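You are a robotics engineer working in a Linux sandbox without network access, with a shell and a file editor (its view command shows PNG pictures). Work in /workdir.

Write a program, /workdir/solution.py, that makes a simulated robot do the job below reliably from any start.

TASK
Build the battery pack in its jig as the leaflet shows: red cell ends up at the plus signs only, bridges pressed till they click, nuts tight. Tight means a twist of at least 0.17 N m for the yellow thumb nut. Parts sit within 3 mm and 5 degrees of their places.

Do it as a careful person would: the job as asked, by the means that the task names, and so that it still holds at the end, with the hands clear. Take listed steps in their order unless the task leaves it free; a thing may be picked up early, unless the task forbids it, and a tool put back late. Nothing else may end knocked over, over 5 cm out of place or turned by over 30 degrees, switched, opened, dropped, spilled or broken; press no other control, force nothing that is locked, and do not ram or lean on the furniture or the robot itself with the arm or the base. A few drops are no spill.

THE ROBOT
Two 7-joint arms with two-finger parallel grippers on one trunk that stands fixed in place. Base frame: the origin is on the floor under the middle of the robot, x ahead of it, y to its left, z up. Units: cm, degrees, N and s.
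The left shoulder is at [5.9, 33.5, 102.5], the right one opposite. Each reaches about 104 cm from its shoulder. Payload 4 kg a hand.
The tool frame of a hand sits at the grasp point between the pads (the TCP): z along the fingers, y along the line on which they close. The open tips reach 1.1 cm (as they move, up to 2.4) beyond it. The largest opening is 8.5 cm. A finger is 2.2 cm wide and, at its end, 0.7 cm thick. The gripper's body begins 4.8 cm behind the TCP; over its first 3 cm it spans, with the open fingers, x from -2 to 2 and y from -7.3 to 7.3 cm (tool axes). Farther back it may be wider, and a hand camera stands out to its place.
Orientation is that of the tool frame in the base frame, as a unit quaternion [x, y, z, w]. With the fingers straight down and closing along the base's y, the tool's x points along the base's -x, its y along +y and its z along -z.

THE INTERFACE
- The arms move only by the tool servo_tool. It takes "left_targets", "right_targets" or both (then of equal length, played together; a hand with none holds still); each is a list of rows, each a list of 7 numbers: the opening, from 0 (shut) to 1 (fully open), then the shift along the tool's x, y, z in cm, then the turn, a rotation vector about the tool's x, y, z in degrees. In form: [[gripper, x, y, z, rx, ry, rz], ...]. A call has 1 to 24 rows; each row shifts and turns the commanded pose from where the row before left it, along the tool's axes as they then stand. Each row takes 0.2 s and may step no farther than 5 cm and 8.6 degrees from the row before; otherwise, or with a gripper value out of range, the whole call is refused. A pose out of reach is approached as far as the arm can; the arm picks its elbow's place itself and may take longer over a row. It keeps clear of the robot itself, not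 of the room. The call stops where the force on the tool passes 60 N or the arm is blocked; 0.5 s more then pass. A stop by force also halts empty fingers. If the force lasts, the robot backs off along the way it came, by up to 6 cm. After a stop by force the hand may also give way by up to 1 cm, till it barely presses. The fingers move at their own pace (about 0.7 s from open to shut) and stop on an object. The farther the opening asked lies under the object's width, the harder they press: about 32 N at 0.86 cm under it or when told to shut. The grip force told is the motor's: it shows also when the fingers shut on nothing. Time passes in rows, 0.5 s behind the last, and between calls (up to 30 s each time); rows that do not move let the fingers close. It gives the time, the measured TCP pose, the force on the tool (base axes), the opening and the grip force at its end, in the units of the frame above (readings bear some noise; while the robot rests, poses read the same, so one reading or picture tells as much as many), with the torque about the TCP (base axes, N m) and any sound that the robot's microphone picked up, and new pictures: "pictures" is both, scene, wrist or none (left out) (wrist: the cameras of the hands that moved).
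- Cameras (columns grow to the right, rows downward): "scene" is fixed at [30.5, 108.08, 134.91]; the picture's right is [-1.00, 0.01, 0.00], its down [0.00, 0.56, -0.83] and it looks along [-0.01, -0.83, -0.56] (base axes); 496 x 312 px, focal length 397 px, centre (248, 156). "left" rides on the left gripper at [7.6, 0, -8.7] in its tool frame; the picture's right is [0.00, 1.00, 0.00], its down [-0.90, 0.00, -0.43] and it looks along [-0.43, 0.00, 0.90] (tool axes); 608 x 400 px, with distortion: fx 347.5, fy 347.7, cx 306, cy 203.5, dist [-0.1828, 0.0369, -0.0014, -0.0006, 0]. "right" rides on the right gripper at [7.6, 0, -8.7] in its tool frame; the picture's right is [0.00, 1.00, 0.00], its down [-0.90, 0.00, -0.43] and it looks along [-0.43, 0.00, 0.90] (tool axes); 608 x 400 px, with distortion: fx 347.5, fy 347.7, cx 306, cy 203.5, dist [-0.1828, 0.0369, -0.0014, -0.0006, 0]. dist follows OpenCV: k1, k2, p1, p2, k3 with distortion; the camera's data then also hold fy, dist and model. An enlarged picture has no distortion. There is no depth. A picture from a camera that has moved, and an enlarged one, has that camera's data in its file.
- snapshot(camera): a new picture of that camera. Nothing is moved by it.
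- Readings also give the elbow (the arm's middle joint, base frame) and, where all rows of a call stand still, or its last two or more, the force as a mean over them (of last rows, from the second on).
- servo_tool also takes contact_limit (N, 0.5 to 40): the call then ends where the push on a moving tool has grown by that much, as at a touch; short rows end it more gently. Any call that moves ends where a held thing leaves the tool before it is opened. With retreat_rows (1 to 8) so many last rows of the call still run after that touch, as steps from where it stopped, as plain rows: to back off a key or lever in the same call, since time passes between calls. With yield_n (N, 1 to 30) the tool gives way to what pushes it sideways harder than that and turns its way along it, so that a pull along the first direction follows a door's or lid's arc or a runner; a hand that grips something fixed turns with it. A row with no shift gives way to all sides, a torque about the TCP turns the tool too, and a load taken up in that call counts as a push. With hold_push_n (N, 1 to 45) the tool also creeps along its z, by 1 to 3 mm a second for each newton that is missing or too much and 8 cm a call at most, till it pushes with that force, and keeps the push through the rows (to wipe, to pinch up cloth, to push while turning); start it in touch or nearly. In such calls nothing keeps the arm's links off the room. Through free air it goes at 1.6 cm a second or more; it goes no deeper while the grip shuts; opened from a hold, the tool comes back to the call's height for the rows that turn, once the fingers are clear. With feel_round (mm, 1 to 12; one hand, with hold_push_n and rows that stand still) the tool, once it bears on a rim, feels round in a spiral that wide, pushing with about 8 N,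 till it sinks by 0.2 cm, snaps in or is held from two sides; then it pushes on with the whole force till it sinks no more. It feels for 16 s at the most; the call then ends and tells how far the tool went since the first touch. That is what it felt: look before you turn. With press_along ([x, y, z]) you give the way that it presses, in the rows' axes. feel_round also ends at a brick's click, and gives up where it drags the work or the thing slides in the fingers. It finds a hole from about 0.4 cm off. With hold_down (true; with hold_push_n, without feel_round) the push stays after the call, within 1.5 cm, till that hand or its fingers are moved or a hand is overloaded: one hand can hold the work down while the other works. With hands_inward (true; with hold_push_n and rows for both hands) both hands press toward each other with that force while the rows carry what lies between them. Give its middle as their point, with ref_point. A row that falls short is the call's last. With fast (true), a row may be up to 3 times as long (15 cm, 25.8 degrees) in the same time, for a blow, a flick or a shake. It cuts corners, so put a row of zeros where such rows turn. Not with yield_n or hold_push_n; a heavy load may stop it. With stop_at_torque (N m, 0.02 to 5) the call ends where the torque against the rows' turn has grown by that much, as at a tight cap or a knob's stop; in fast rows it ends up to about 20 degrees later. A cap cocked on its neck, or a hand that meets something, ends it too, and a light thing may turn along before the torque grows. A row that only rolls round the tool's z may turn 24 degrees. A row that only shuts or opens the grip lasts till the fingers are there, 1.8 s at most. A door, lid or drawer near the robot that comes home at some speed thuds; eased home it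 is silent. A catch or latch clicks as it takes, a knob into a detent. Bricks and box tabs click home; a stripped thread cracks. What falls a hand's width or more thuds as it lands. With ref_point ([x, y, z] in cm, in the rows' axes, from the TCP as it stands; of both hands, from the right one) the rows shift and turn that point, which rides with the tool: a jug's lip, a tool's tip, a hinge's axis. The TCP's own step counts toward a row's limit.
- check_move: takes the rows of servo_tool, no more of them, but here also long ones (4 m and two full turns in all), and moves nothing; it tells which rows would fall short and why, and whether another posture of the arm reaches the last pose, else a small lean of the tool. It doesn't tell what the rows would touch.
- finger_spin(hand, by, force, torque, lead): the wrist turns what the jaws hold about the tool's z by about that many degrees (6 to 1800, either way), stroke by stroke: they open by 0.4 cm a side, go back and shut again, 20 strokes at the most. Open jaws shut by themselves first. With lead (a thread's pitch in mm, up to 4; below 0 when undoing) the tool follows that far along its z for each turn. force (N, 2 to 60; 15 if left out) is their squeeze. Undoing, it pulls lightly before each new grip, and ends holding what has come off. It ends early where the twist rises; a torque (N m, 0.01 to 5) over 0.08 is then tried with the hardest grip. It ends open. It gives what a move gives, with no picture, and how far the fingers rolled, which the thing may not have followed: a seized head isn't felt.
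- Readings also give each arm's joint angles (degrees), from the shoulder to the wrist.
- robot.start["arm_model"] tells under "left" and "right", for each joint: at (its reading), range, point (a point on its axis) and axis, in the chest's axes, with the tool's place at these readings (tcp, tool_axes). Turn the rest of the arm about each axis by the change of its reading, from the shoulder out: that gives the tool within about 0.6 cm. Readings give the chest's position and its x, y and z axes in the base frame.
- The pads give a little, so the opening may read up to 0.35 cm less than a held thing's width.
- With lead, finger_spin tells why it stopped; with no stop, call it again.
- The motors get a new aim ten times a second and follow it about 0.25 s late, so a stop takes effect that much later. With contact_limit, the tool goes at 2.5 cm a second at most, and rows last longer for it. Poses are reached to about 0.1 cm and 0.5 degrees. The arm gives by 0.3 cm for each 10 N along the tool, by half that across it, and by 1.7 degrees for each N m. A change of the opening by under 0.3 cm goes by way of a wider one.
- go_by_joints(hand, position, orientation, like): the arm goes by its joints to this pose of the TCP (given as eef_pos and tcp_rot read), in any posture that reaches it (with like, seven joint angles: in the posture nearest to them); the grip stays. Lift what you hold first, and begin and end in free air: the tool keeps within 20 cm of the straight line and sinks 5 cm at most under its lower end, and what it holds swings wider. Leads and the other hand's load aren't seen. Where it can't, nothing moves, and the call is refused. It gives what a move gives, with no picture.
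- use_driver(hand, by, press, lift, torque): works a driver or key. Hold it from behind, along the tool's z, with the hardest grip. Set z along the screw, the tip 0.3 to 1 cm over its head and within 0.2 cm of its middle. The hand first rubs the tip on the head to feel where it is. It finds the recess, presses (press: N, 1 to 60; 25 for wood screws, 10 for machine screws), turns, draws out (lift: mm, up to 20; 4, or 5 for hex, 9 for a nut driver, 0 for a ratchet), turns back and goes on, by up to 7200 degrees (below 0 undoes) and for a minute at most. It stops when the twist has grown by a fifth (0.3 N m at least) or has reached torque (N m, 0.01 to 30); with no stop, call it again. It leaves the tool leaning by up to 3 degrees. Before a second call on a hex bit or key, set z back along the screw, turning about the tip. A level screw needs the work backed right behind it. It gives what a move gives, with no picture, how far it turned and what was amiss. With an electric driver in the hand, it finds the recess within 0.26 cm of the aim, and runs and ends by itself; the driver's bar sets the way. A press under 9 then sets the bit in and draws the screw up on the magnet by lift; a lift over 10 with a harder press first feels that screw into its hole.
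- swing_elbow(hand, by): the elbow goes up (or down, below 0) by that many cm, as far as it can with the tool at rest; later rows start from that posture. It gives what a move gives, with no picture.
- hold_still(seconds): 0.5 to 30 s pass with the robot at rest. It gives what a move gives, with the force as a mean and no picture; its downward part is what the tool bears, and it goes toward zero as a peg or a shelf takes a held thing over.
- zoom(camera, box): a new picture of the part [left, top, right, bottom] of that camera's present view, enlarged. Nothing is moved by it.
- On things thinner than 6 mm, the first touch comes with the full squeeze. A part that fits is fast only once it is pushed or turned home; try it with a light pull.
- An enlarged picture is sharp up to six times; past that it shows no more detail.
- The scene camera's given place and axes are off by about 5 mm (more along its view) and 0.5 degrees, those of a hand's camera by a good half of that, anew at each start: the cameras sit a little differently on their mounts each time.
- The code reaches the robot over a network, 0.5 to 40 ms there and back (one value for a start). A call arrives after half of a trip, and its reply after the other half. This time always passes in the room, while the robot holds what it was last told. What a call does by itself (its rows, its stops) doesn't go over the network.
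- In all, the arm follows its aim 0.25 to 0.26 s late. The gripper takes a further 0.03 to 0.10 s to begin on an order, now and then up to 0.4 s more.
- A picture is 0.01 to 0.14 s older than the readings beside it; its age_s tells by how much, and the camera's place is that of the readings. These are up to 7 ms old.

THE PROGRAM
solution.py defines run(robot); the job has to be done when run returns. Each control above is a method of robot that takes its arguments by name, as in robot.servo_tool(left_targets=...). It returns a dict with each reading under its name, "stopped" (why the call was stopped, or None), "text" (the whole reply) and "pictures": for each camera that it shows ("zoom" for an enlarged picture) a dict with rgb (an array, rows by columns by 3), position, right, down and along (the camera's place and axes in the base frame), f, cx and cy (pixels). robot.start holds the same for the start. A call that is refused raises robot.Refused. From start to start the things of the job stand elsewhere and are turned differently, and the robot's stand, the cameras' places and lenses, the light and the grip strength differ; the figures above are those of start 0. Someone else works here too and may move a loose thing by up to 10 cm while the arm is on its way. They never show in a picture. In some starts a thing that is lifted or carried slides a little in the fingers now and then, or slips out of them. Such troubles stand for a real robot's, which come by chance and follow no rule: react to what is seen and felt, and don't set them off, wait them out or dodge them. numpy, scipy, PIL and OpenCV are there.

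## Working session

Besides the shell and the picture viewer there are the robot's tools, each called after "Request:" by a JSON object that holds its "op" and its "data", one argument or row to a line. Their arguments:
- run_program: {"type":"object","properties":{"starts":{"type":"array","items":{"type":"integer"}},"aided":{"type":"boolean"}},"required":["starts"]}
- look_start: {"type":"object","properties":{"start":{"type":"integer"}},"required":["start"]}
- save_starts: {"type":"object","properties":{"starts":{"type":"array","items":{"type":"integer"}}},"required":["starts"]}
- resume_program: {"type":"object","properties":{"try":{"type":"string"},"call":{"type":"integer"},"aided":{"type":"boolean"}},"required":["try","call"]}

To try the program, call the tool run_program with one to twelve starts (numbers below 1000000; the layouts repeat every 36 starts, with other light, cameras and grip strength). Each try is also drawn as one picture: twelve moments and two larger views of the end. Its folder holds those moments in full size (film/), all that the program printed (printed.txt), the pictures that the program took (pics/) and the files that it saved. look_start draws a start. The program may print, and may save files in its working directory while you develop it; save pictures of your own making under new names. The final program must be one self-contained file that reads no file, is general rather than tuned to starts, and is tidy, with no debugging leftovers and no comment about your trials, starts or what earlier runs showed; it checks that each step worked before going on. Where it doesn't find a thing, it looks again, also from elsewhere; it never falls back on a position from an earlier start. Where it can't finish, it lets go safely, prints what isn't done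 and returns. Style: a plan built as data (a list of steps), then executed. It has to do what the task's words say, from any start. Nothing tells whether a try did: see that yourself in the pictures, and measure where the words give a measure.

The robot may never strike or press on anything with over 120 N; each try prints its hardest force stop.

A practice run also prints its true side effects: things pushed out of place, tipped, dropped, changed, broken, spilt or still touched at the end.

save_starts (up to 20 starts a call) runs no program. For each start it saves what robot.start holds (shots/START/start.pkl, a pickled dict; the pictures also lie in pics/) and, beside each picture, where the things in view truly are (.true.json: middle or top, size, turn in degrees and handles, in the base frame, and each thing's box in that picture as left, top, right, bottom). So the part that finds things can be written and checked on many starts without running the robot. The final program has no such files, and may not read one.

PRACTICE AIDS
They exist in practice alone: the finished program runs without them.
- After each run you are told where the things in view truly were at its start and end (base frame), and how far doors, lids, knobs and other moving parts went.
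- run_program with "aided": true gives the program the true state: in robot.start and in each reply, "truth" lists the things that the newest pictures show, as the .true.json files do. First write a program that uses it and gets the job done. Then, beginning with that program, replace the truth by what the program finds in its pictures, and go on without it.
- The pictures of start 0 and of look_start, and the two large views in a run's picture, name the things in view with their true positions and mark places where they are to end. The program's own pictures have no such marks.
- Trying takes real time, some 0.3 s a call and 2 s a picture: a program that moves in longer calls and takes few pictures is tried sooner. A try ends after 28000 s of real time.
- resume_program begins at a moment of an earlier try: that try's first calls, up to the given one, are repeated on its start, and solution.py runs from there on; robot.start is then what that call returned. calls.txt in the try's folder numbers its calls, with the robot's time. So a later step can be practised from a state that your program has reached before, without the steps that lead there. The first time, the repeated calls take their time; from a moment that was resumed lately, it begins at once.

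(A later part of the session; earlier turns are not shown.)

```bash
cd /workdir && cmp solution.py dev/final_v4.py && echo same && ls src && wc -l src/*.py solution.py && cat build.sh
```

```text
same
00_head.py
10_math.py
15_parts.py
20_view.py
30_arm.py
32_hand.py
40_fit.py
41_spot.py
42_base.py
43_stray.py
50_bench.py
60_choose.py
70_looking.py
80_building.py
85_nuts.py
90_plan.py
    13 src/00_head.py
   123 src/10_math.py
    95 src/15_parts.py
   114 src/20_view.py
   226 src/30_arm.py
    58 src/32_hand.py
   115 src/40_fit.py
   122 src/41_spot.py
    72 src/42_base.py
    72 src/43_stray.py
   205 src/50_bench.py
   256 src/60_choose.py
   228 src/70_looking.py
   243 src/80_building.py
    88 src/85_nuts.py
    56 src/90_plan.py
  2101 solution.py
  4187 total
#!/bin/bash
cd /workdir; python3 - <<'P'
import glob
parts=[open(f).read().strip('\n') for f in sorted(glob.glob('src/*.py'))]
open('dev/sol.py','w').write('\n\n\n'.join(parts)+'\n')
P
```

```bash
cd /workdir && cat src/30_arm.py
```

```text
# ---------------------------------------------------------------- the arms

MAX_GAP = 8.5
ROW_CM, ROW_DEG, ROLL_DEG, MAX_ROWS = 4.5, 8.3, 23.0, 24
CARRYING_PACE = 0.6
FOLDED_REACH, LEAST_SHOULDER_ANGLE = 29.0, 11.0
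ELBOW_DRIFT, OFF_THE_OTHER_ARM = 11.0, 22.0
PARK_JOINTS = [-46, 16, 0, 80, 0, 84, 0]
CAMERA_AT = np.array([7.6, 0.0, -8.7])
CAMERA_LOOKS = unit([-0.43, 0.0, 0.90])


class Arm:
    """One arm: what it can reach, and its moves as rows for the servo."""

    def __init__(self, robot, side):
        self.robot, self.side = robot, side
        self.readings = dict(robot.start)
        self.model = model = robot.start["arm_model"][side]
        self.chest = chest = pose(robot.start["chest position"], np.array(robot.start["chest axes"]).T)
        joints = apply(chest, model["point"])
        self.shoulder = np.array([*joints[0, :2], joints[1, 2]])
        self.upper = np.linalg.norm(joints[3] - joints[1])
        self.fore = np.linalg.norm(joints[5] - joints[3])
        self.hand = np.linalg.norm(apply(chest, model["tcp"]) - joints[5])
        self.span = self.upper + self.fore - 0.6
        self.bend_limit = model["range"][5][1] - 4.0
        self.roll_sign = np.sign(np.dot(model["axis"][6], model["tool_axes"][2]))
        self.aim = self.tool
        self.opening = min(self.gap, MAX_GAP)
        self.camera_error = np.zeros(6)
        self.base = self.mat_colour = None
        self.load = None
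        self.outward = np.sign(self.shoulder[1])
        self.park = pose((35, 64 * self.outward, 108), tool_turn(226 * self.outward))

    def read(self, name):
        return self.readings[f"{self.side}_{name}"]

    @property
    def tool(self):
        return pose(self.read("eef_pos"), Rotation.from_quat(self.read("tcp_rot")).as_matrix())

    @property
    def gap(self):
        return self.read("finger_gap")

    def wrist(self, T):
        return T[:3, 3] - self.hand * T[:3, 2]

    def elbow(self, T):
        """The elbow's highest place for this pose of the tool."""
        line = self.wrist(T) - self.shoulder
        length = np.clip(np.linalg.norm(line), 12.0, self.upper + self.fore - 1e-3)
        along = (self.upper ** 2 - self.fore ** 2 + length ** 2) / (2 * length)
        line = unit(line)
        return self.shoulder + along * line + math.sqrt(self.upper ** 2 - along ** 2) * unit(UP - line[2] * line)

    def roll(self, T):
        """The last joint's angle about the tool's z: 0 with the camera away from the elbow."""
        forearm = T[:3, :3].T @ (self.wrist(T) - self.elbow(T))
        return -heading(forearm)

    def bend(self, T):
        """The turn that would bring the tool in line with the forearm."""
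        return swing(T[:3, 2], self.wrist(T) - self.elbow(T))

    def overreach(self, T):
        """How far the wrist is too far out from the shoulder, and how far too near to it or over it."""
        x, y, z = self.wrist(T) - self.shoulder
        elbow = self.upper * bearing(90 - LEAST_SHOULDER_ANGLE)
        farthest, folded, overhead = np.sqrt(np.maximum(
            [self.span ** 2 - z ** 2, FOLDED_REACH ** 2 - z ** 2, self.fore ** 2 - (z - elbow[1]) ** 2], 0))
        return math.hypot(x, y) - farthest, max(folded, elbow[0] + overhead) - math.hypot(x, y)

    def reaches(self, T, spare=0.0, roll_limit=152.0):
        wrist = self.wrist(T)
        too_far = np.linalg.norm(wrist - self.shoulder) > self.span - spare + 1e-6
        crowded = min(gap_xy(wrist * (1, -1, 1), own) for own in (self.shoulder, self.park[:3, 3])) < OFF_THE_OTHER_ARM
        if too_far or crowded or self.overreach(T)[1] > 0.5 - 2 * min(spare, 0):
            return False
        return 8.0 < np.linalg.norm(self.bend(T)) < self.bend_limit and abs(self.roll(T)) < roll_limit

    def way_to(self, T, start=None):
        """A rough measure of the way between two poses: 1 for half a metre, or for a third of a turn."""
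        start = self.aim if start is None else start
        return gap_xy(T[:3, 3], start[:3, 3]) / 50 + abs(self.roll(T) - self.roll(start)) / 120

    def within_reach(self, T):
        """T, unbent and moved level toward the shoulder or away from it as far as the arm asks for."""
        for _ in range(3):
            excess = np.linalg.norm(self.bend(T)) - self.bend_limit
            T = turned(T, unit(self.bend(T)) * (excess + 1), T[:3, 3]) if excess > 0 else T
        far, near = np.maximum(self.overreach(T), 0)
        return shifted(T, (near - far) * unit((self.wrist(T) - self.shoulder) * (1, 1, 0)))

    def split(self, T):
        """A pose as wrist place, lean and yaw, the yaw counted from the last joint's end stop."""
        lean = swing(-UP, T[:3, 2])
        yaw = heading((rot(-lean) @ T[:3, :3] @ FINGERS_DOWN)[:, 0])
        wrist = self.wrist(T)
        stop = heading(wrist - self.shoulder)
        if T is self.aim:
            expected = 180.0 - self.roll_sign * self.read("joint angles")[6]
        else:
            expected = 180.0 - self.roll(T)
        return np.array([*wrist, *lean, stop + expected + wrap(yaw - stop - expected)])

    def join(self, state):
        R = rot(state[3:6]) @ tool_turn(state[6])
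        return pose(state[:3] + self.hand * R[:, 2], R)

    def route(self, corners):
        """Poses a row apart through the corners; the wrist goes straight and never winds up."""
        states, pace = [self.split(T) for T in corners], CARRYING_PACE if self.load else 1.0
        legs = []
        for a, b in zip(states, states[1:]):
            way = max(np.linalg.norm(self.join(b)[:3, 3] - self.join(a)[:3, 3]) / ROW_CM,
                      np.linalg.norm((b - a)[:3]) / (1.5 * ROW_CM))
            legs.append((a, b, way / pace, np.linalg.norm((b - a)[3:]) / ROW_DEG))
        poses = []
        for a, b, way, turn in legs:
            rows = max(way, turn)
            if rows < 0.01:
                continue
            ease = min(0.5 / rows, 0.5) if way > 0.4 else 0.0
            shares = np.linspace(ease / 2, 1 - ease / 2, math.ceil(rows) + 1)
            poses += [self.within_reach(self.join(a + s * (b - a))) for s in shares if 0 < s < 1] + [self.join(b)]
        return poses

    def rows(self, poses, gap):
        rows, last = [], self.aim
        for T in poses:
            step = inverse(last) @ T
            turn = rotvec(step[:3, :3])
            rolls = np.abs(step[:3, 3]).max() < 1e-6 and np.abs(turn[:2]).max() < 1e-6
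            count = max(1, math.ceil(np.linalg.norm(step[:3, 3]) / (ROW_CM + 0.4)),
                        math.ceil(np.linalg.norm(turn) / (ROLL_DEG if rolls else ROW_DEG + 0.25)))
            for i in range(count):
                shift = rot(-turn * i / count) @ step[:3, 3] / count
                rows.append([round(float(v), 5) + 0.0 for v in (gap / MAX_GAP, *shift, *(turn / count))])
            last = T
        return rows

    def note(self, reply):
        self.readings.update(reply)
        return reply

    def follow(self, poses, gap=None, **options):
        """Go through the poses. Gives the last reply, with all that was heard in its text."""
        self.opening = self.opening if gap is None else gap
        rows, texts = self.rows(poses, self.opening), []
        for first in range(0, len(rows), MAX_ROWS):
            reply = self.note(self.robot.servo_tool(
                **{f"{self.side}_targets": rows[first:first + MAX_ROWS]}, **options))
            texts.append(reply["text"])
            if reply["stopped"]:
                break
        reply["text"] = "\n".join(texts)
        if "is now the measured one" in reply["text"] or "out of reach" in reply["text"]:
            self.aim = self.tool
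        elif reply["stopped"] or "hold_push_n" in options:
            nearest = min(poses, key=lambda T: np.linalg.norm(T[:3] - self.tool[:3]))
            self.aim = self.tool if "stop_at_torque" in options else pose(self.tool[:3, 3], nearest[:3, :3])
        else:
            self.aim = between(poses[-1], self.tool, 0.7)
        if self.load and self.opening == 0 and ("left the tool" in reply["text"] or self.gap < 0.8):
            shape, self.load = self.load.shape, None
            raise Dropped(shape, self.tool[:3, 3])
        return reply

    def go(self, *corners, gap=None):
        reply = self.follow(self.route([self.aim, *corners]) or corners[-1:], gap)
        miss = np.linalg.norm((self.tool - corners[-1])[:3, 3])
        if reply["stopped"] or miss > 2 or turn_between(self.tool, corners[-1]) > 5:
            raise FellShort(self, corners[-1], reply["stopped"] or "out of reach")

    def slide(self, T, step=1.5, **options):
        return self.follow(line(self.aim, T, step), **options)

    def tool_at(self, angles):
        """The tool's pose at these joint angles."""
        T = pose(self.model["tcp"], np.transpose(self.model["tool_axes"]))
        for joint in reversed(range(len(angles))):
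            at, axis, point = (np.array(self.model[name][joint]) for name in ("at", "axis", "point"))
            T = turned(T, axis * (angles[joint] - at), point)
        return self.chest @ T

    def by_joints(self, T, **posture):
        self.note(self.robot.go_by_joints(hand=self.side, position=T[:3, 3].tolist(),
                                          orientation=Rotation.from_matrix(T[:3, :3]).as_quat().tolist(), **posture))
        self.aim = self.tool

    def unwind(self):
        """Rise, go to the parking place by the joints, and there turn them step by step into the usual posture."""
        self.slide(self.within_reach(shifted(self.aim, UP * max((self.park - self.aim)[2, 3], 0))), 4.0)
        try:
            self.by_joints(self.park, like=PARK_JOINTS)
        except self.robot.Refused:
            self.by_joints(self.park)
            for angles in np.linspace(self.read("joint angles"), PARK_JOINTS, 7)[1:]:
                self.by_joints(self.tool_at(angles), like=angles.tolist())

    def keep_posture(self):
        """Unwind a shoulder or wrist that has flipped over, and swing a drifted elbow back up."""
        _, shoulder, _, _, _, wrist, _ = self.read("joint angles")
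        with suppress(self.robot.Refused):
            if min(shoulder, wrist) < 0:
                self.unwind()
            elif np.linalg.norm(self.read("elbow") - self.elbow(self.tool)) > ELBOW_DRIFT:
                self.note(self.robot.swing_elbow(hand=self.side, by=30))
                self.aim = self.tool

    def grip(self, gap):
        return self.follow([self.aim], gap)

    def hold(self, T):
        """Note that the load is at this pose; the pads keep it in their middle."""
        self.load.pose = inverse(self.tool) @ T
        self.load.pose[1, 3] = 0.0

    def viewpoint(self, target, yaw, distance, pitch=0.0):
        """The tool's pose from which the hand's camera has the target in its middle."""
        R = tool_turn(yaw, pitch)
        return pose(target - R @ (CAMERA_AT + distance * CAMERA_LOOKS), R)
```

```bash
cd /workdir && cat src/32_hand.py src/80_building.py src/85_nuts.py src/90_plan.py
```

```text
# ---------------------------------------------------------------- the room that a hand takes

PAD_HALF, FOREARM_RADIUS, FAR = 1.1, 5.5, 3.0
# from and to along the tool's x, y and z: palm, body, sensor box, camera, wrist module, wrist
HAND_BODY = [(-2, 2, -3, 3, -9, -4.8), (-3.8, 3.8, -4, 4, -17, -9.3), (-5.3, -3.3, -1.9, 1.9, -12.4, -8.3),
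             (3.8, 10.2, -1.7, 1.7, -12, -8.2), (3.8, 8.3, -4.6, 4.6, -17.5, -14.3), (-4.4, 4.4, -4.4, 4.4, -36, -17)]


def tip_reach(gap):
    """How far the finger tips stand beyond the TCP at this opening."""
    return math.sqrt(5.715 ** 2 - (gap / 2 - 0.55) ** 2) - 3.29


def finger_blocks(gap):
    h, tip = gap / 2, tip_reach(gap)
    links = [(PAD_HALF, h, h + 0.75, tip - 3.8, tip), (PAD_HALF, h, h + 1.35, tip - 3.8, tip - 0.8),
             (1.8, h - 0.1, h + 3.3, tip - 5.5, tip - 3.8),
             (2.0, 0.8, max(h + 3.2, h / 4 + 5.2), tip - 7.5, tip - 5.5), (2.0, 0.0, h / 4 + 6.3, -9.5, tip - 7.5)]
    return np.array([(-x, x, *sorted((s * near, s * far)), back, front)
                     for x, near, far, back, front in links for s in (1, -1)]).reshape(-1, 3, 2)


def block_distances(T, blocks, points, level):
    """How far each block, given in the axes of T, is from the nearest point, and how far from the table."""
    middles, halves = blocks.mean(2), (blocks[..., 1] - blocks[..., 0]) / 2
    local = apply(inverse(T), points)
    local = local[((local > blocks[..., 0].min(0) - FAR) & (local < blocks[..., 1].max(0) + FAR)).all(1)]
    beyond = np.abs(local[:, None] - middles) - halves
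    distances = np.linalg.norm(beyond.clip(0), axis=2) + beyond.max(2, initial=-math.inf).clip(None, 0)
    return distances.min(0, initial=FAR), apply(T, middles)[:, 2] - halves @ np.abs(T[2, :3]) - level


class Room:
    """The free room on the bench, for a hand and what it holds; one part may be left out."""

    def __init__(self, bench, but=None):
        self.points, self.level = bench.obstacles(but), bench.level
        self.tall = self.points[self.points[:, 2] > self.level + POST_TIP + 1]

    def round_hand(self, T, gap):
        return block_distances(T, np.vstack([finger_blocks(gap), np.reshape(HAND_BODY, (-1, 3, 2))]),
                               self.points, self.level)

    def round_part(self, shape, T, table=True):
        block = np.array(shape.size)[None, :, None] * (-0.5, 0.5)
        return float(np.min(block_distances(T, block, self.points, self.level)[:1 + table]))

    def round_forearm(self, arm, T):
        wrist = arm.wrist(T)
        line, points = arm.elbow(T) - wrist, self.tall - wrist
        along = np.clip(points @ line / (line @ line), 0, 1)
        return np.linalg.norm(points - along[:, None] * line, axis=1).min(initial=math.inf) - FOREARM_RADIUS

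    def on_the_way(self, arm, T, gap):
        """The least room round the hand, the forearm and the load at this pose."""
        least = min(np.min(self.round_hand(T, gap)), self.round_forearm(arm, T))
        return min(least, self.round_part(arm.load.shape, T @ arm.load.pose)) if arm.load else least

# ---------------------------------------------------------------- taking and fitting parts

ATTEMPTS, HOME_WITHIN = 10, 0.28


def pad_depth(shape, T):
    """How far the tool must back off for its tips to be clear of a part that it holds from above."""
    return (shape.size[2] / 2 - shape.grip_z) / max(-T[2, 2], 0.6) + 1.0


def pad_frame(tool):
    """Axes between the pads: y along the line on which they close, z up."""
    return flat(*apply(tool, (0, 0, 1.5)), heading(tool[:3, 1]) - 90)


class Builder(Looker):
    """Carries out the steps of the plan, checking each."""

    def __init__(self, robot):
        super().__init__(robot)
        self.chooser = self.way = None
        self.leaflet_slid = False

    def prepare(self):
        self.survey()
        self.chooser = Chooser(self.bench, self.arms)

    def stock(self, step, near):
        """Find any missing parts for a step. Gives them in the order of choice: fallen, right way up, upside down."""
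        for _ in range(self.bench.lacks(step.shape)):
            self.hunt(step.shape, near)
        parts = self.bench.all_of(step.shape)
        if not parts:
            raise Trouble(f"no {step.shape.name} is to be found")
        fallen = [part for part in parts if self.bench.askew(part)]
        ready = [part for part in parts if part not in fallen and (part.pose[2, 2] > 0) == step.red_up]
        return [choice for choice in (fallen, ready) if choice] or [parts]

    def follow_part(self, way):
        """Look at the part again and move the grip with it; false if it is gone or no longer fit to take so."""
        before = way.part.pose
        if not self.look_at(way.arm, way.part):
            self.bench.loose = [part for part in self.bench.loose if part is not way.part]
            self.chooser.shunned.append((way.arm, way.take))
            return False
        way.take = way.part.pose @ inverse(before) @ way.take
        effort = self.chooser.effort(way.arm, Room(self.bench, way.part), way.take, way.gap, 2.5, slack=0.4)
        still_there = gap_xy(before[:3, 3], way.part.place) < 1.5 and turn_between(before, way.part.pose) < 20
        return still_there and effort < math.inf

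    def shove(self, way):
        """Make the stroke of a shove and draw back. Gives the share of the stroke that was made."""
        arm = way.arm
        self.chooser.shunned.append((arm, way.take))
        if not arm.slide(way.take, 0.5, contact_limit=4)["stopped"]:
            arm.slide(shifted(way.take, way.shift), 0.5, contact_limit=6)
        share = (arm.tool - way.take)[:3, 3] @ way.shift / (way.shift @ way.shift)
        arm.slide(shifted(arm.aim, -STAND_OFF * unit(way.shift)))
        arm.slide(backed_off(arm.aim, 5), 1.0)
        return max(share, 0.0)

    def slide_leaflet(self, parts):
        """Slide the leaflet back if it bars the way to these parts, but only once: it must stay near its place."""
        bench = self.bench
        if bench.leaflet is None or self.leaflet_slid:
            return False
        barred = [part for part in parts if not self.chooser.easiest_take(Room(bench, part), part)]
        way = cheapest(self.chooser.leaflet_shove(barred, end) for end in (1, -1))
        if way:
            self.travel(way.arm, backed_off(way.take, 6), way.gap)
            share = self.shove(way)
            bench.leaflet, self.leaflet_slid = between(bench.leaflet, way.goal, share), share > 0.15
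            bench.measure_leaflet(list(itertools.islice(self.tour(way.take[:3, 3]), 2)))
        return bool(way)

    def approach(self, step):
        """Bring an open hand just over a part for this step. Gives the transfer or shove that is to follow."""
        way = None
        for _ in range(8):
            stock, seat = self.stock(step, way and way.part.place), step.seat(self.bench.base)
            way = next(filter(None, (self.chooser.transfer(parts, seat) for parts in stock)), None)
            if not way and self.slide_leaflet(stock[0]):
                continue
            if not way:
                self.bench.loose.remove(stock[0][0])
                self.hunt(step.shape, stock[0][0].place)
                raise Trouble(f"no hand can get at the {step.shape.name}")
            arm, depth = way.arm, pad_depth(way.part.shape, way.take)
            self.chooser.shunned.append((arm, way.take))
            hover = self.raised(arm, Room(self.bench), backed_off(way.take, depth + 4), way.gap, 5.0)
            self.travel(arm, hover, way.gap)
            self.chooser.shunned.pop()
            if self.follow_part(way):
                if arm.slide(backed_off(way.take, depth), contact_limit=6)["stopped"]:
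                    raise Trouble(f"the hand met something on its way to the {way.part.shape.name}")
                if self.follow_part(way):
                    return way
        raise Trouble(f"the {step.shape.name} is never where it was seen")

    def take(self, way):
        arm, part = way.arm, way.part
        self.chooser.shunned.append((arm, way.take))
        arm.slide(backed_off(way.take, pad_depth(part.shape, way.take) - 0.6), 0.4)
        arm.slide(way.take, 0.4, contact_limit=4)
        if np.linalg.norm((arm.tool - way.take)[:3, 3]) > 0.45:
            raise Trouble(f"the fingers can't get round the {part.shape.name}")
        arm.grip(0)
        if not -0.5 < arm.gap - way.width < 0.6:
            arm.grip(way.gap)
            raise Trouble(f"the fingers missed the {part.shape.name}")
        self.chooser.shunned.pop()
        self.bench.loose.remove(part)
        miss = (inverse(arm.tool) @ way.take)[:3, 3]
        arm.load = Part(part.shape, pose(miss * (1, 0, 1)) @ inverse(way.grip))
        arm.follow(line(arm.aim, shifted(arm.aim, UP * 2.5), 1.0))

    def check_grip(self, arm):
        """See whether the load has slid down or turned in the fingers."""
        views, shape, T, pads = [self.picture(arm)], arm.load.shape, arm.tool @ arm.load.pose, pad_frame(arm.tool)
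        stayed = fit_edges(views, shape, T, (0, 0.15, 0.4, 0, 0, 0), pads)
        sunk = fit_edges(views, shape, shifted(T, -UP * 0.8), (0, 0.15, 1.3, 0, 0, 0), pads)
        slid, edges = max(stayed, sunk, key=lambda fit: fit[1])
        turned_too, more = fit_edges(views, shape, slid, (0.4, 0.15, 0.4, 0, 12, 0), pads)
        if edges < 0.62 and more > edges + 0.15:
            arm.hold(turned_too)
        elif edges > 0.4 and abs(slid[2, 3] - T[2, 3]) > (0.5 if shape is NUT else 0.25):
            arm.hold(slid)

    def click_in(self, arm):
        """Press a bridge till it clicks, rocking it toward the end that does not bear yet. True if it clicks."""
        aim = arm.aim
        for rows in (6, 4, 4, 4, 4):
            if "heard: snap" in arm.follow([aim] * rows, hold_push_n=15, press_along=list(-aim[2, :3]))["text"]:
                return True
            bridge = arm.tool @ arm.load.pose
            twist = arm.read("torque") + np.cross((arm.tool - bridge)[:3, 3] / 100, arm.read("ft_force"))
            aim = turned(arm.aim, bridge[:3, 1] * np.clip(8 * twist @ bridge[:3, 1], -1.5, 1.5), bridge[:3, 3])
        return False

    def put(self, way, seat):
        """Carry the load to its seat and guide it home. Gives the pose that it was meant to have."""
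        arm, shape = way.arm, way.part.shape
        goal = self.chooser.put(Room(self.bench), way, seat)[1]

        def tool_at(height):
            return shifted(goal, UP * height) @ inverse(arm.load.pose)

        def height():
            return (arm.tool @ arm.load.pose - goal)[2, 3]

        self.travel(arm, arm.within_reach(tool_at(seat.depth + 2.0)))
        for _ in range(3):
            self.check_grip(arm)
            arm.slide(tool_at(seat.depth + 0.8), 0.5, contact_limit=4)
            arm.slide(tool_at(seat.depth + 0.3), 0.3, contact_limit=4)
            heard = arm.slide(tool_at(-1.6), 0.25, contact_limit=4)["text"]
            if not seat.on_pack:
                return goal
            if height() > HOME_WITHIN and "heard: snap" not in heard:
                down = list(-arm.aim[2, :3])
                heard += arm.follow([arm.aim] * 3, hold_push_n=8, feel_round=3, press_along=down)["text"]
            if shape is BRIDGE:
                home = "heard: snap" in heard or height() < 0.6 and self.click_in(arm)
            else:
                home = (-0.4 if shape is NUT else -math.inf) < height() < HOME_WITHIN
            if home:
                return goal
            arm.slide(tool_at(seat.depth + 1.0), 0.7)
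        raise Trouble(f"the {shape.name} won't go home")

    def let_go(self, arm, shape):
        arm.load = None
        arm.grip(arm.gap + RELEASE_BY + 0.15)
        arm.slide(backed_off(arm.tool, pad_depth(shape, arm.tool)), 1.0)

    def shows_seated(self, view, step):
        """Whether the picture shows the part at its seat, the right way up."""
        shape, T = step.shape, step.seat(self.bench.base).pose
        length, width, height = shape.size
        T, edges = fit_edges([view], shape, T, (0.3, 0.3, 0.6 if shape is NUT else 0.3, 0, 0, 0),
                             floor=self.bench.level + SIGN_Z + 0.3)
        face = ring(0.33 * width, 0) if shape.round else border(length - 0.5, width - 0.7, 0, 0.5)
        seen, coloured = view.test(apply(T, face) + UP * height / 2, shape.colours[-1:])
        return edges > 0.68 and seen.mean() > 0.4 and (coloured.sum() > 0.15 * seen.sum()) == step.red_up

    def seated(self, step, *views):
        """Whether the part is seen at its seat, in these pictures or else from other sides."""
        views = itertools.chain(views, self.views_round(step.seat(self.bench.base).pose[:3, 3]))
        return any(self.shows_seated(view, step) for view in views)

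    def fit(self, step):
        """Bring a part to its seat, by way of resting places if need be, and see that it stays there."""
        for _ in range(6):
            self.way = way = self.approach(step)
            if isinstance(way, Shove):
                way.part.update(Part(step.shape, between(way.part.pose, way.goal, self.shove(way)), 3.0))
                continue
            self.take(way)
            goal = self.put(way, step.seat(way.arm.base) if way.seat.on_pack else way.seat)
            self.let_go(way.arm, way.part.shape)
            if way.seat.on_pack:
                self.bench.fitted.append(Part(step.shape, goal))
                if not self.seated(step, self.picture(way.arm)):
                    self.bench.fitted.pop()
                    raise Dropped(step.shape, goal[:3, 3], "did not stay in its place")
                return
            self.bench.note_rest(way.part.shape, goal)
        raise Trouble(f"the {step.shape.name} can't be brought to the pack")

    def set_aside(self, way):
        """Put the load down on a free place, or else back where it was."""
        room, shape = Room(self.bench), way.part.shape
        rests = itertools.islice(self.chooser.rests_for(room, way.part, resting(shape, way.seat.pose)), 600)
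        ways = (replace(way, cost=self.chooser.put(room, way, rest)[0], seat=rest) for rest in rests)
        best = cheapest(itertools.islice((way for way in ways if way.cost < math.inf), 40))
        goal = self.put(way, best.seat if best else Seat(way.take @ inverse(way.grip), RACK.size[2]))
        self.let_go(way.arm, shape)
        self.bench.note_rest(shape, goal)

    def recover(self, trouble):
        """Get the hands empty and into free air, and look for whatever has fallen."""
        for arm in self.arms:
            if arm.load:
                arm.slide(shifted(arm.aim, UP * 2.5), 1.0)
            elif arm.aim[2, 3] < TABLE_GUESS + 20:
                arm.grip(min(max(arm.gap, arm.opening) + RELEASE_BY * (arm.opening < arm.gap), MAX_GAP))
                arm.slide(arm.within_reach(shifted(backed_off(arm.aim, 3), UP * 3)), 2.0)
            if isinstance(trouble, FellShort) and trouble.arm is arm:
                if self.chooser:
                    self.chooser.shunned.append((arm, trouble.goal))
                arm.unwind()
            if arm.load:
                self.set_aside(self.way)
        if isinstance(trouble, Dropped):
            self.robot.hold_still(seconds=2)
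            self.hunt(trouble.shape, trouble.place)

    def withdraw(self):
        """Let go of everything and take both hands away."""
        self.recover(None)
        for arm in self.arms if self.bench else ():
            self.travel(arm, arm.park)

# ---------------------------------------------------------------- running the nuts down

STROKE_STEP, LIGHT_GRIP = 11.0, 1.9
NUT_HOME, THREAD_TURNS, THREAD_PITCH = 9.8, 6.0, 0.1
SEATING_TWIST, PROVING_TWIST, FINAL_TURN = 0.1, 0.24, 12.0


class Fitter(Builder):
    """Also screws the thumb nuts down."""

    def __init__(self, robot):
        super().__init__(robot)
        self.turns = {}

    def stroke_round(self, nut):
        """The arm and the poses of the longest stroke round a nut, with no more lean than it takes."""
        room, strokes = Room(self.bench, nut), []
        for arm, pitch in itertools.product(self.arms, (0, 8, 15, 22, 30, 38, 45)):
            grip, width = grip_from_above(NUT, np.eye(3), pitch)
            yaws = heading(arm.shoulder - nut.place) + STROKE_STEP * np.arange(12, -13, -1)
            poses = [flat(*nut.place, yaw) @ grip for yaw in yaws]
            for fits, run in itertools.groupby(
                    poses, lambda T: self.chooser.effort(arm, room, T, width + OPEN_BY, 2.0) < math.inf):
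                run = list(run)
                if fits and len(run) > 3:
                    strokes.append((len(run) - pitch / 4 - 3 * arm.way_to(run[0]), arm, run))
        if not strokes:
            raise Trouble("no hand can turn the nut")
        return max(strokes, key=lambda stroke: stroke[0])[1:]

    def turn(self, arm, nut, degrees, row, **options):
        """Turn the hand clockwise round the nut. Gives the degrees turned, and whether the twist stopped it."""
        start, count = arm.aim, math.ceil(abs(degrees) / row)
        angles = degrees * np.arange(1, count + 1) / count
        if start[2, 2] < -0.998:
            poses = [start @ flat(0, 0, 0, angle) for angle in angles]
        else:
            poses = [turned(start, -UP * angle, nut.place) for angle in angles]
        stopped = arm.follow(poses, **options)["stopped"]
        if stopped and "torque grew" not in stopped:
            raise Trouble(f"the hand was stopped while it turned the nut: {stopped}")
        return min(zip(angles, poses), key=lambda step: turn_between(step[1], arm.tool))[0], bool(stopped)

    def pinch(self, arm, nut, at, gap):
        """Open, go back round the nut to the start of the stroke, and take hold again."""
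        arm.grip(NUT.size[0] + OPEN_BY)
        self.turn(arm, nut, (heading(arm.aim[:3, 1]) - heading(at[:3, 1]) - 30) % 360 - 330, ROLL_DEG)
        arm.slide(at)
        arm.grip(gap)
        if abs(arm.gap - NUT.size[0]) > 0.25:
            raise Trouble("the nut is not between the fingers")

    def screw_down(self, step):
        """Set a nut on its post and run it down with a light grip; once it resists, tighten it with the full one."""
        seat = step.seat(self.bench.base).pose
        nut = next((part for part in self.bench.fitted
                    if part.shape is NUT and gap_xy(part.place, seat[:3, 3]) < 1), None)
        if nut in self.turns and not self.seated(step):
            self.bench.fitted.remove(nut)
            raise Dropped(NUT, nut.place, "has come off its post")
        if nut is None:
            self.fit(replace(step, foot=NUT_HOME + THREAD_TURNS * THREAD_PITCH))
            nut = self.bench.fitted[-1]
        nut.pose = seat
        made, resists = self.turns.setdefault(nut, [0.0]), False
        arm, stroke = self.stroke_round(nut)
        start, span = stroke[0], STROKE_STEP * (len(stroke) - 1)
        self.travel(arm, arm.within_reach(shifted(start, UP * 4)), NUT.size[0] + OPEN_BY)
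        if arm.slide(start, 0.5, contact_limit=4)["stopped"]:
            raise Trouble("the fingers can't get round the nut")
        for _ in range(math.ceil(2 * THREAD_TURNS * 360 / span) + 4):
            self.pinch(arm, nut, start, 0 if resists else LIGHT_GRIP)
            if resists:
                twist = PROVING_TWIST - np.clip(arm.read("torque")[2], -0.12, 0.06)
                degrees, tight = self.turn(arm, nut, min(span - FINAL_TURN, 60), 2.5, stop_at_torque=twist)
                if tight and made[0] < THREAD_TURNS - 1.5:
                    raise Trouble("the nut binds before it is down")
                if tight:
                    self.turn(arm, nut, FINAL_TURN, 2.0)
                    return self.let_go(arm, NUT)
                resists = False
            else:
                arm.slide(shifted(arm.aim, -UP * THREAD_PITCH))
                degrees, resists = self.turn(arm, nut, span, ROLL_DEG, stop_at_torque=SEATING_TWIST)
                resists |= made[0] + degrees / 360 > THREAD_TURNS + 0.3
            made[0] += degrees / 360
        raise Trouble("the nut turns without getting tight")

# ---------------------------------------------------------------- the plan, as the leaflet gives it

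@dataclass
class Step:
    """One thing to do with a part: where along the base, how high its foot ends, and from what height it is guided."""
    words: str
    action: object
    shape: Shape
    x: float
    foot: float
    entry: float
    red_up: bool = True

    def seat(self, base):
        turn = np.eye(3) if self.red_up else END_OVER_END
        return Seat(base @ pose((self.x, 0, self.foot + self.shape.size[2] / 2), turn), self.entry - self.foot, True)


PLAN = [
    *(Step(f"cell, red end up, at plus sign {n}", Fitter.fit, CELL, x, 1.1, SIGN_Z)
      for n, x in enumerate(POCKETS[PLUS], 1)),
    *(Step(f"cell, red end down, at minus sign {n}", Fitter.fit, CELL, x, 1.1, SIGN_Z, red_up=False)
      for n, x in enumerate(POCKETS[~PLUS], 1)),
    Step("spacer over the cells", Fitter.fit, SPACER, 0.0, SLEEVE_TOP, POST_TIP),
    *(Step(f"bridge {n} clicked in", Fitter.fit, BRIDGE, x, 7.65, 8.4)
      for n, x in enumerate(POCKETS.reshape(3, 2).mean(1), 1)),
    Step("hood over the bridges", Fitter.fit, HOOD, 0.0, 8.0, POST_TIP),
    *(Step(f"thumb nut {n} on and tight", Fitter.screw_down, NUT, x, NUT_HOME, POST_TIP)
      for n, x in enumerate(POSTS, 1)),
]


def persist(fitter, action, *arguments):
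    """Do something; after each trouble, set things straight and try again. True once it is done."""
    trouble = None
    for _ in range(ATTEMPTS):
        try:
            if trouble:
                fitter.recover(trouble)
            action(fitter, *arguments)
            return True
        except (Trouble, fitter.robot.Refused) as error:
            trouble = error
            print(f"Trouble: {trouble}.")
    return False


def run(robot):
    fitter = Fitter(robot)
    left = list(PLAN)
    if persist(fitter, Fitter.prepare):
        while left and persist(fitter, left[0].action, left[0]):
            left.pop(0)
    persist(fitter, Fitter.withdraw)
    print("Not done: " + "; ".join(step.words for step in left) + "." if left else "The pack is built.")
```

```bash
cd /workdir && cat dev/lg.sh dev/sumd.sh dev/solution_dev.py; ls runs | tail -30; ls runs/057_start312; sed -n 1,60p runs/056_start312/printed.txt
```

```text
#!/bin/bash
# lg.sh run from to
awk -v a=$2 -v b=$3 '{n=substr($1,2)+0; if(n>=a&&n<=b) print}' /workdir/runs/$1/log.txt | sed -E 's/(left|right) joints allow[^|]*\|? ?//; s/servo_ //; s/the commanded pose now lies on the row.s line, as far along as the tool got//; s/the force on the tool changed by as much as was asked/TOUCH/; s/\(left hand\)|\(right hand\)//; s/'"'"'//g; s/contact_limit/cl/; s/, /,/g; s/  +/ /g' | grep -v 'picture \(snapshot\|zoom\)' | if [ -z "$4" ]; then sed -E 's/ M \[[^]]*\]//'; else cat; fi | cut -c1-${5:-230}
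#!/bin/bash
# drop summary of a batch: dropped part's true pose, and steps
for d in /workdir/runs/$1_*; do python3 - $d <<'P'
import sys,re,ast
d=sys.argv[1]; out=[]; last=0
for l in open(d+'/log.txt'):
    m=re.match(r'\[(\d+) (\d+)s\] (.*)',l)
    if not m: continue
    n,t,x=m.groups()
    if x.startswith('TROUBLE'): out.append(f'\n  {n}:'+x[12:50].replace('slipped out of the fingers','slip'))
    elif x.startswith('AFTER DROP'):
        L=ast.literal_eval(x[x.index('[('):x.rindex(']')+1]) if '[(' in x else []
        odd=[(c,t) for _,c,_,t in L if 4<t<176 or (t>170 and 'cell' not in x[:17])]
        out.append(f'-> {n} {odd} {x[x.rindex("lacks"):]}')
    elif x.startswith(('DONE','FAILED')):
        w=x.split(); out.append(f"{w[1][:4]}{'+' if w[0]=='DONE' else ' FAILED'}{int(t)-last}" if int(t)-last>45 or w[0]!='DONE' else w[1][:2]); last=int(t)
    elif 'REFUSED' in x: out.append('REFUSED')
print('==',d.split('/')[-1],' '.join(out))
P
done
import sys; sys.path.insert(0,'/workdir/dev')
from wrap import dev_run as run
053_start256
053_start257
053_start258
053_start259
053_start260
053_start261
053_start262
053_start263
053_start264
053_start265
054_start264
055_start264
056_start302
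056_start303
056_start304
056_start305
056_start306
056_start307
056_start308
056_start309
056_start310
056_start311
056_start312
056_start313
057_start312
058_start312
059_start312
060_start312
061_start312
062_start312
calls.txt
film
film.png
log.txt
pic_003.pkl
pic_008.pkl
pic_012.pkl
pic_015.pkl
pic_018.pkl
pic_021.pkl
pic_024.pkl
pic_027.pkl
pic_032.pkl
pic_035.pkl
pic_038.pkl
pic_041.pkl
pic_044.pkl
pic_047.pkl
pic_050.pkl
pic_058.pkl
pic_065.pkl
pic_068.pkl
pic_071.pkl
pic_078.pkl
pic_085.pkl
pic_089.pkl
pic_092.pkl
pic_100.pkl
pic_107.pkl
pic_110.pkl
pic_113.pkl
pic_120.pkl
pic_127.pkl
pic_130.pkl
pic_133.pkl
pic_140.pkl
pic_147.pkl
pic_150.pkl
pic_153.pkl
pic_161.pkl
pic_168.pkl
pic_171.pkl
pic_175.pkl
pic_183.pkl
pic_190.pkl
pics
printed.txt
solution.py
state_0_stepprepare.pkl
state_107_step3.pkl
state_127_step4.pkl
state_147_step5.pkl
state_168_step6.pkl
state_190_stepwithdraw.pkl
state_44_step0.pkl
state_65_step1.pkl
state_85_step2.pkl
Trouble: the spacer won't go home.
Trouble: the spacer slipped out of the fingers.
The pack is built.
```

```bash
cd /workdir && dev/lg.sh 057_start312 175 192; echo ----; dev/lg.sh 051_start250 292 312; echo ----; dev/lg.sh 044_start228 295 315; echo ---; dev/lg.sh 044_start236 173 192
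```

```text
[175 267s] approach>follow_part>look_at snapshot left pic 40
[176 267s] approach>follow_part>look_at>shows_wide_mouth zoom left pic 41
[177 268s] take l 2 [41.41,5.3,77.89] F [-0.2,-0.1,0.2] g 5.26 0.1 
[178 269s] take l 3 {cl: 4} [41.4,5.29,76.72] F [-0.1,-1.0,-0.2] g 5.26 0.1 
[179 270s] take>grip l 1 [41.4,5.28,76.73] F [1.1,0.0,-0.1] g 4.01 27.0 
[180 271s] take l 3 [41.38,5.3,79.27] F [-0.3,0.3,-0.6] g 4.01 26.9 
[181 275s] put>travel l 17 [61.52,-2.99,89.55] F [-0.4,-0.3,0.6] g 4.01 26.7 
[183 276s] put>check_grip snapshot left pic 42
[183 276s] LOAD stay spacer pitch 0 fit [ 0. -0.04 0.1 ] turn -0.0 e 0.93 true [ 0.06 0.01 -0.02] 0
[183 276s] LOAD slid spacer pitch 0 fit [ 0. -0.04 0.1 ] turn -0.0 e 0.93 true [ 0.06 0.01 -0.02] 0
[183 276s] LOAD full spacer pitch 0 fit [-0. -0.04 0.09] turn -0.2 e 0.93 true [ 0.06 0.01 -0.02] 0
[184 278s] put l 3 {cl: 4} [61.57,-3.0,88.39] F [0.1,0.2,0.4] g 4.01 27.1 
[185 279s] put l 2 {cl: 4} [61.47,-2.77,87.87] F [0.3,-0.3,-0.7] g 4.01 26.8 
[186 283s] put l 24 {cl: 4} [61.46,-2.74,83.72] F [0.8,-0.7,-0.1] g 4.01 26.6 stopped in row 20 : TOUCH; 
[187 284s] let_go>grip l 1 [61.46,-2.73,83.71] F [0.5,0.0,0.0] g 5.03 0.0 
[188 285s] let_go l 2 [61.42,-2.73,85.45] F [-0.3,-0.6,-0.3] g 5.03 0.1 
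[190 286s] snapshot left pic 43
[190 286s] SEATED 0.91 [-0.03 0.16 0.12]
[190 286s] DONE 6 real 284 [[-22,17,36,83,-10,83,11],[43,59,28,49,-25,77,-66]]
[191 287s] withdraw>recover>grip l 1 [61.42,-2.73,85.42] F [0.3,0.1,-0.2] g 5.03 0.0 
[192 289s] withdraw>recover l 3 [61.53,-2.9,91.5] F [0.6,0.4,0.6] g 5.03 0.0 
----
[292 456s] approach>follow_part>look_at>read_face zoom right pic 69
[292 456s] FACE true 0 scale 29 inc 2 [0.92,0.9,0.92,0.91,0.5,0.48,0.45,0.43,0.41,0.41,0.39] 
[293 458s] take r 2 [48.02,4.14,77.85] F [0.8,-0.3,0.2] g 5.36 0.0 
[294 459s] take r 3 {cl: 4} [48.08,3.98,76.69] F [-0.1,-0.3,0.0] g 5.36 0.0 
[295 460s] take>grip r 1 [48.08,3.99,76.69] F [-0.5,0.1,-0.1] g 4.01 21.2 
[296 461s] take r 3 [48.1,3.98,79.13] F [0.1,-0.6,-0.5] g 1.91 2.3 
[296 461s] TOOK spacer zz 1.00 -> [57.91 -6.31 81.74] zz 1.00
[297 462s] put>travel r 16 [48.02,4.01,79.17] F [1.4,1.4,1.8] g 0.0 18.2 stopped in row 2 : the held thing left the tool; the commanded pose is now the measured one
[297 462s] PRINT Trouble: the spacer slipped out of the fingers.
[297 462s] TROUBLE the spacer slipped out of the fingers
[298 463s] recover>grip r 1 [47.99,3.98,79.08] F [-1.6,0.5,-0.6] g 0.0 17.5 
[299 464s] recover r 3 [48.11,3.89,84.99] F [0.0,-0.6,-0.5] g 0.0 17.7 
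[300 467s] recover r hold_s 0 {seconds: 2} [48.07,3.91,84.94] F [-0.1,1.1,0.9] g 0.0 17.8 
[301 469s] recover>hunt>tour>view_at>travel r 9 [53.91,9.4,98.12] F [-0.4,-0.4,-0.4] g 8.53 0.1 
[303 470s] recover>hunt>tour>view_at snapshot right pic 70
[304 474s] recover>hunt>examine>views_round>view_at>travel r 15 [49.41,1.52,88.61] F [-0.2,0.7,-0.6] g 8.53 0.1 
[306 475s] recover>hunt>examine>views_round>view_at snapshot right pic 71
[307 478s] recover>hunt>examine>views_round>view_at>travel r 12 [51.15,4.82,88.51] F [0.4,0.6,-0.9] g 8.53 0.0 
[309 479s] recover>hunt>examine>views_round>view_at snapshot right pic 72
[310 482s] recover>hunt>examine>views_round>view_at>travel r 10 [48.5,7.39,88.72] F [0.6,0.8,0.7] g 8.53 0.1 
[312 483s] recover>hunt>examine>views_round>view_at snapshot right pic 73
----
[295 441s] approach>follow_part>look snapshot left pic 65
[296 442s] take l 2 [47.6,-20.8,78.63] F [0.3,-0.2,0.4] g 5.27 0.1 
[297 444s] take l 5 {cl: 4} [47.58,-20.75,76.89] F [-0.2,-0.3,-0.6] g 5.27 0.0 
[298 445s] take>grip l 1 [47.57,-20.75,76.93] F [-0.8,0.5,0.1] g 4.01 39.1 
[299 446s] take l 3 [47.57,-20.71,79.34] F [-0.7,0.6,-0.2] g 1.95 1.9 
[300 447s] put>travel l 19 [47.59,-20.75,79.42] F [-1.0,0.3,1.0] g 0.0 30.5 stopped in row 2 : the held thing left the tool; the commanded pose is now the measured one
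[300 447s] PRINT Trouble: the hood slipped out of the fingers.
[300 447s] TROUBLE the hood slipped out of the fingers
[301 448s] recover>grip l 1 [47.59,-20.76,79.42] F [0.5,0.1,0.2] g 0.0 30.7 
[302 449s] recover l 3 [47.54,-20.74,85.36] F [-0.9,-0.5,-0.2] g 0.0 30.8 
[303 451s] recover r hold_s 0 {seconds: 2} [35.06,-63.95,108.3] F [-0.5,0.0,-0.6] g 3.01 0.0 
[304 456s] recover>hunt>tour>view_at>travel>travel l 22 [34.99,64.06,108.12] F [-0.2,0.0,-0.2] g 0.0 31.2 
[305 460s] recover>hunt>tour>view_at>travel r 14 [55.43,-18.65,98.06] F [0.7,0.6,-0.6] g 8.54 0.0 
[307 461s] recover>hunt>tour>view_at snapshot right pic 66
[308 464s] recover>hunt>examine>views_round>view_at>travel r 15 [48.1,-23.59,88.94] F [-0.7,-1.0,-0.7] g 8.54 0.0 
[310 466s] recover>hunt>examine>views_round>view_at snapshot right pic 67
[311 469s] recover>hunt>examine>views_round>view_at>travel r 12 [51.11,-21.28,88.94] F [0.2,-0.1,-0.5] g 8.54 0.0 
[313 470s] recover>hunt>examine>views_round>view_at snapshot right pic 68
[314 472s] recover>hunt>examine>views_round>view_at>travel r 10 [49.93,-17.97,88.97] F [0.4,0.7,-0.4] g 8.54 0.0 
---
[173 261s] approach>follow_part>look snapshot left pic 39
[174 262s] take l 2 [38.05,-0.27,77.75] F [-0.5,0.1,0.4] g 5.35 0.0 
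[175 263s] take l 3 {cl: 4} [38.06,-0.28,76.56] F [0.1,0.1,0.6] g 5.35 0.0 
[176 265s] take>grip l 1 [38.03,-0.25,76.57] F [0.8,-0.2,0.5] g 4.0 36.8 
[177 266s] take l 3 [38.04,-0.31,79.08] F [-0.2,0.4,0.5] g 3.29 1.8 
[178 267s] put>travel l 17 [38.11,-0.36,79.73] F [-0.1,0.4,-0.3] g 0.0 29.4 stopped in row 3 : the held thing left the tool; the commanded pose is now the measured one
[178 267s] PRINT Trouble: the spacer slipped out of the fingers.
[178 267s] TROUBLE the spacer slipped out of the fingers
[179 268s] recover>grip l 1 [38.05,-0.31,79.68] F [-0.2,-0.2,0.6] g 0.0 29.8 
[180 269s] recover l 3 [38.05,-0.24,85.63] F [-0.6,0.2,0.0] g 0.0 29.2 
[181 271s] recover r hold_s 0 {seconds: 2} [35.06,-63.88,107.9] F [0.3,0.0,-0.3] g 2.87 0.1 
[182 274s] recover>hunt>tour>view_at>travel l 10 [43.63,-6.05,97.98] F [0.5,-0.3,0.4] g 8.46 0.0 
[184 275s] recover>hunt>tour>view_at snapshot left pic 40
[185 279s] recover>hunt>examine>views_round>view_at>travel l 15 [35.12,-1.97,88.45] F [0.1,0.3,0.1] g 8.46 0.0 
[187 280s] recover>hunt>examine>views_round>view_at snapshot left pic 41
[188 283s] recover>hunt>examine>views_round>view_at>travel l 12 [38.7,-3.49,88.46] F [-1.4,-1.2,0.6] g 8.46 0.1 
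[190 284s] recover>hunt>examine>views_round>view_at snapshot left pic 42
[191 286s] recover>hunt>examine>views_round>view_at>travel l 10 [41.08,-1.03,88.44] F [-0.6,-0.1,0.7] g 8.46 0.1 
```

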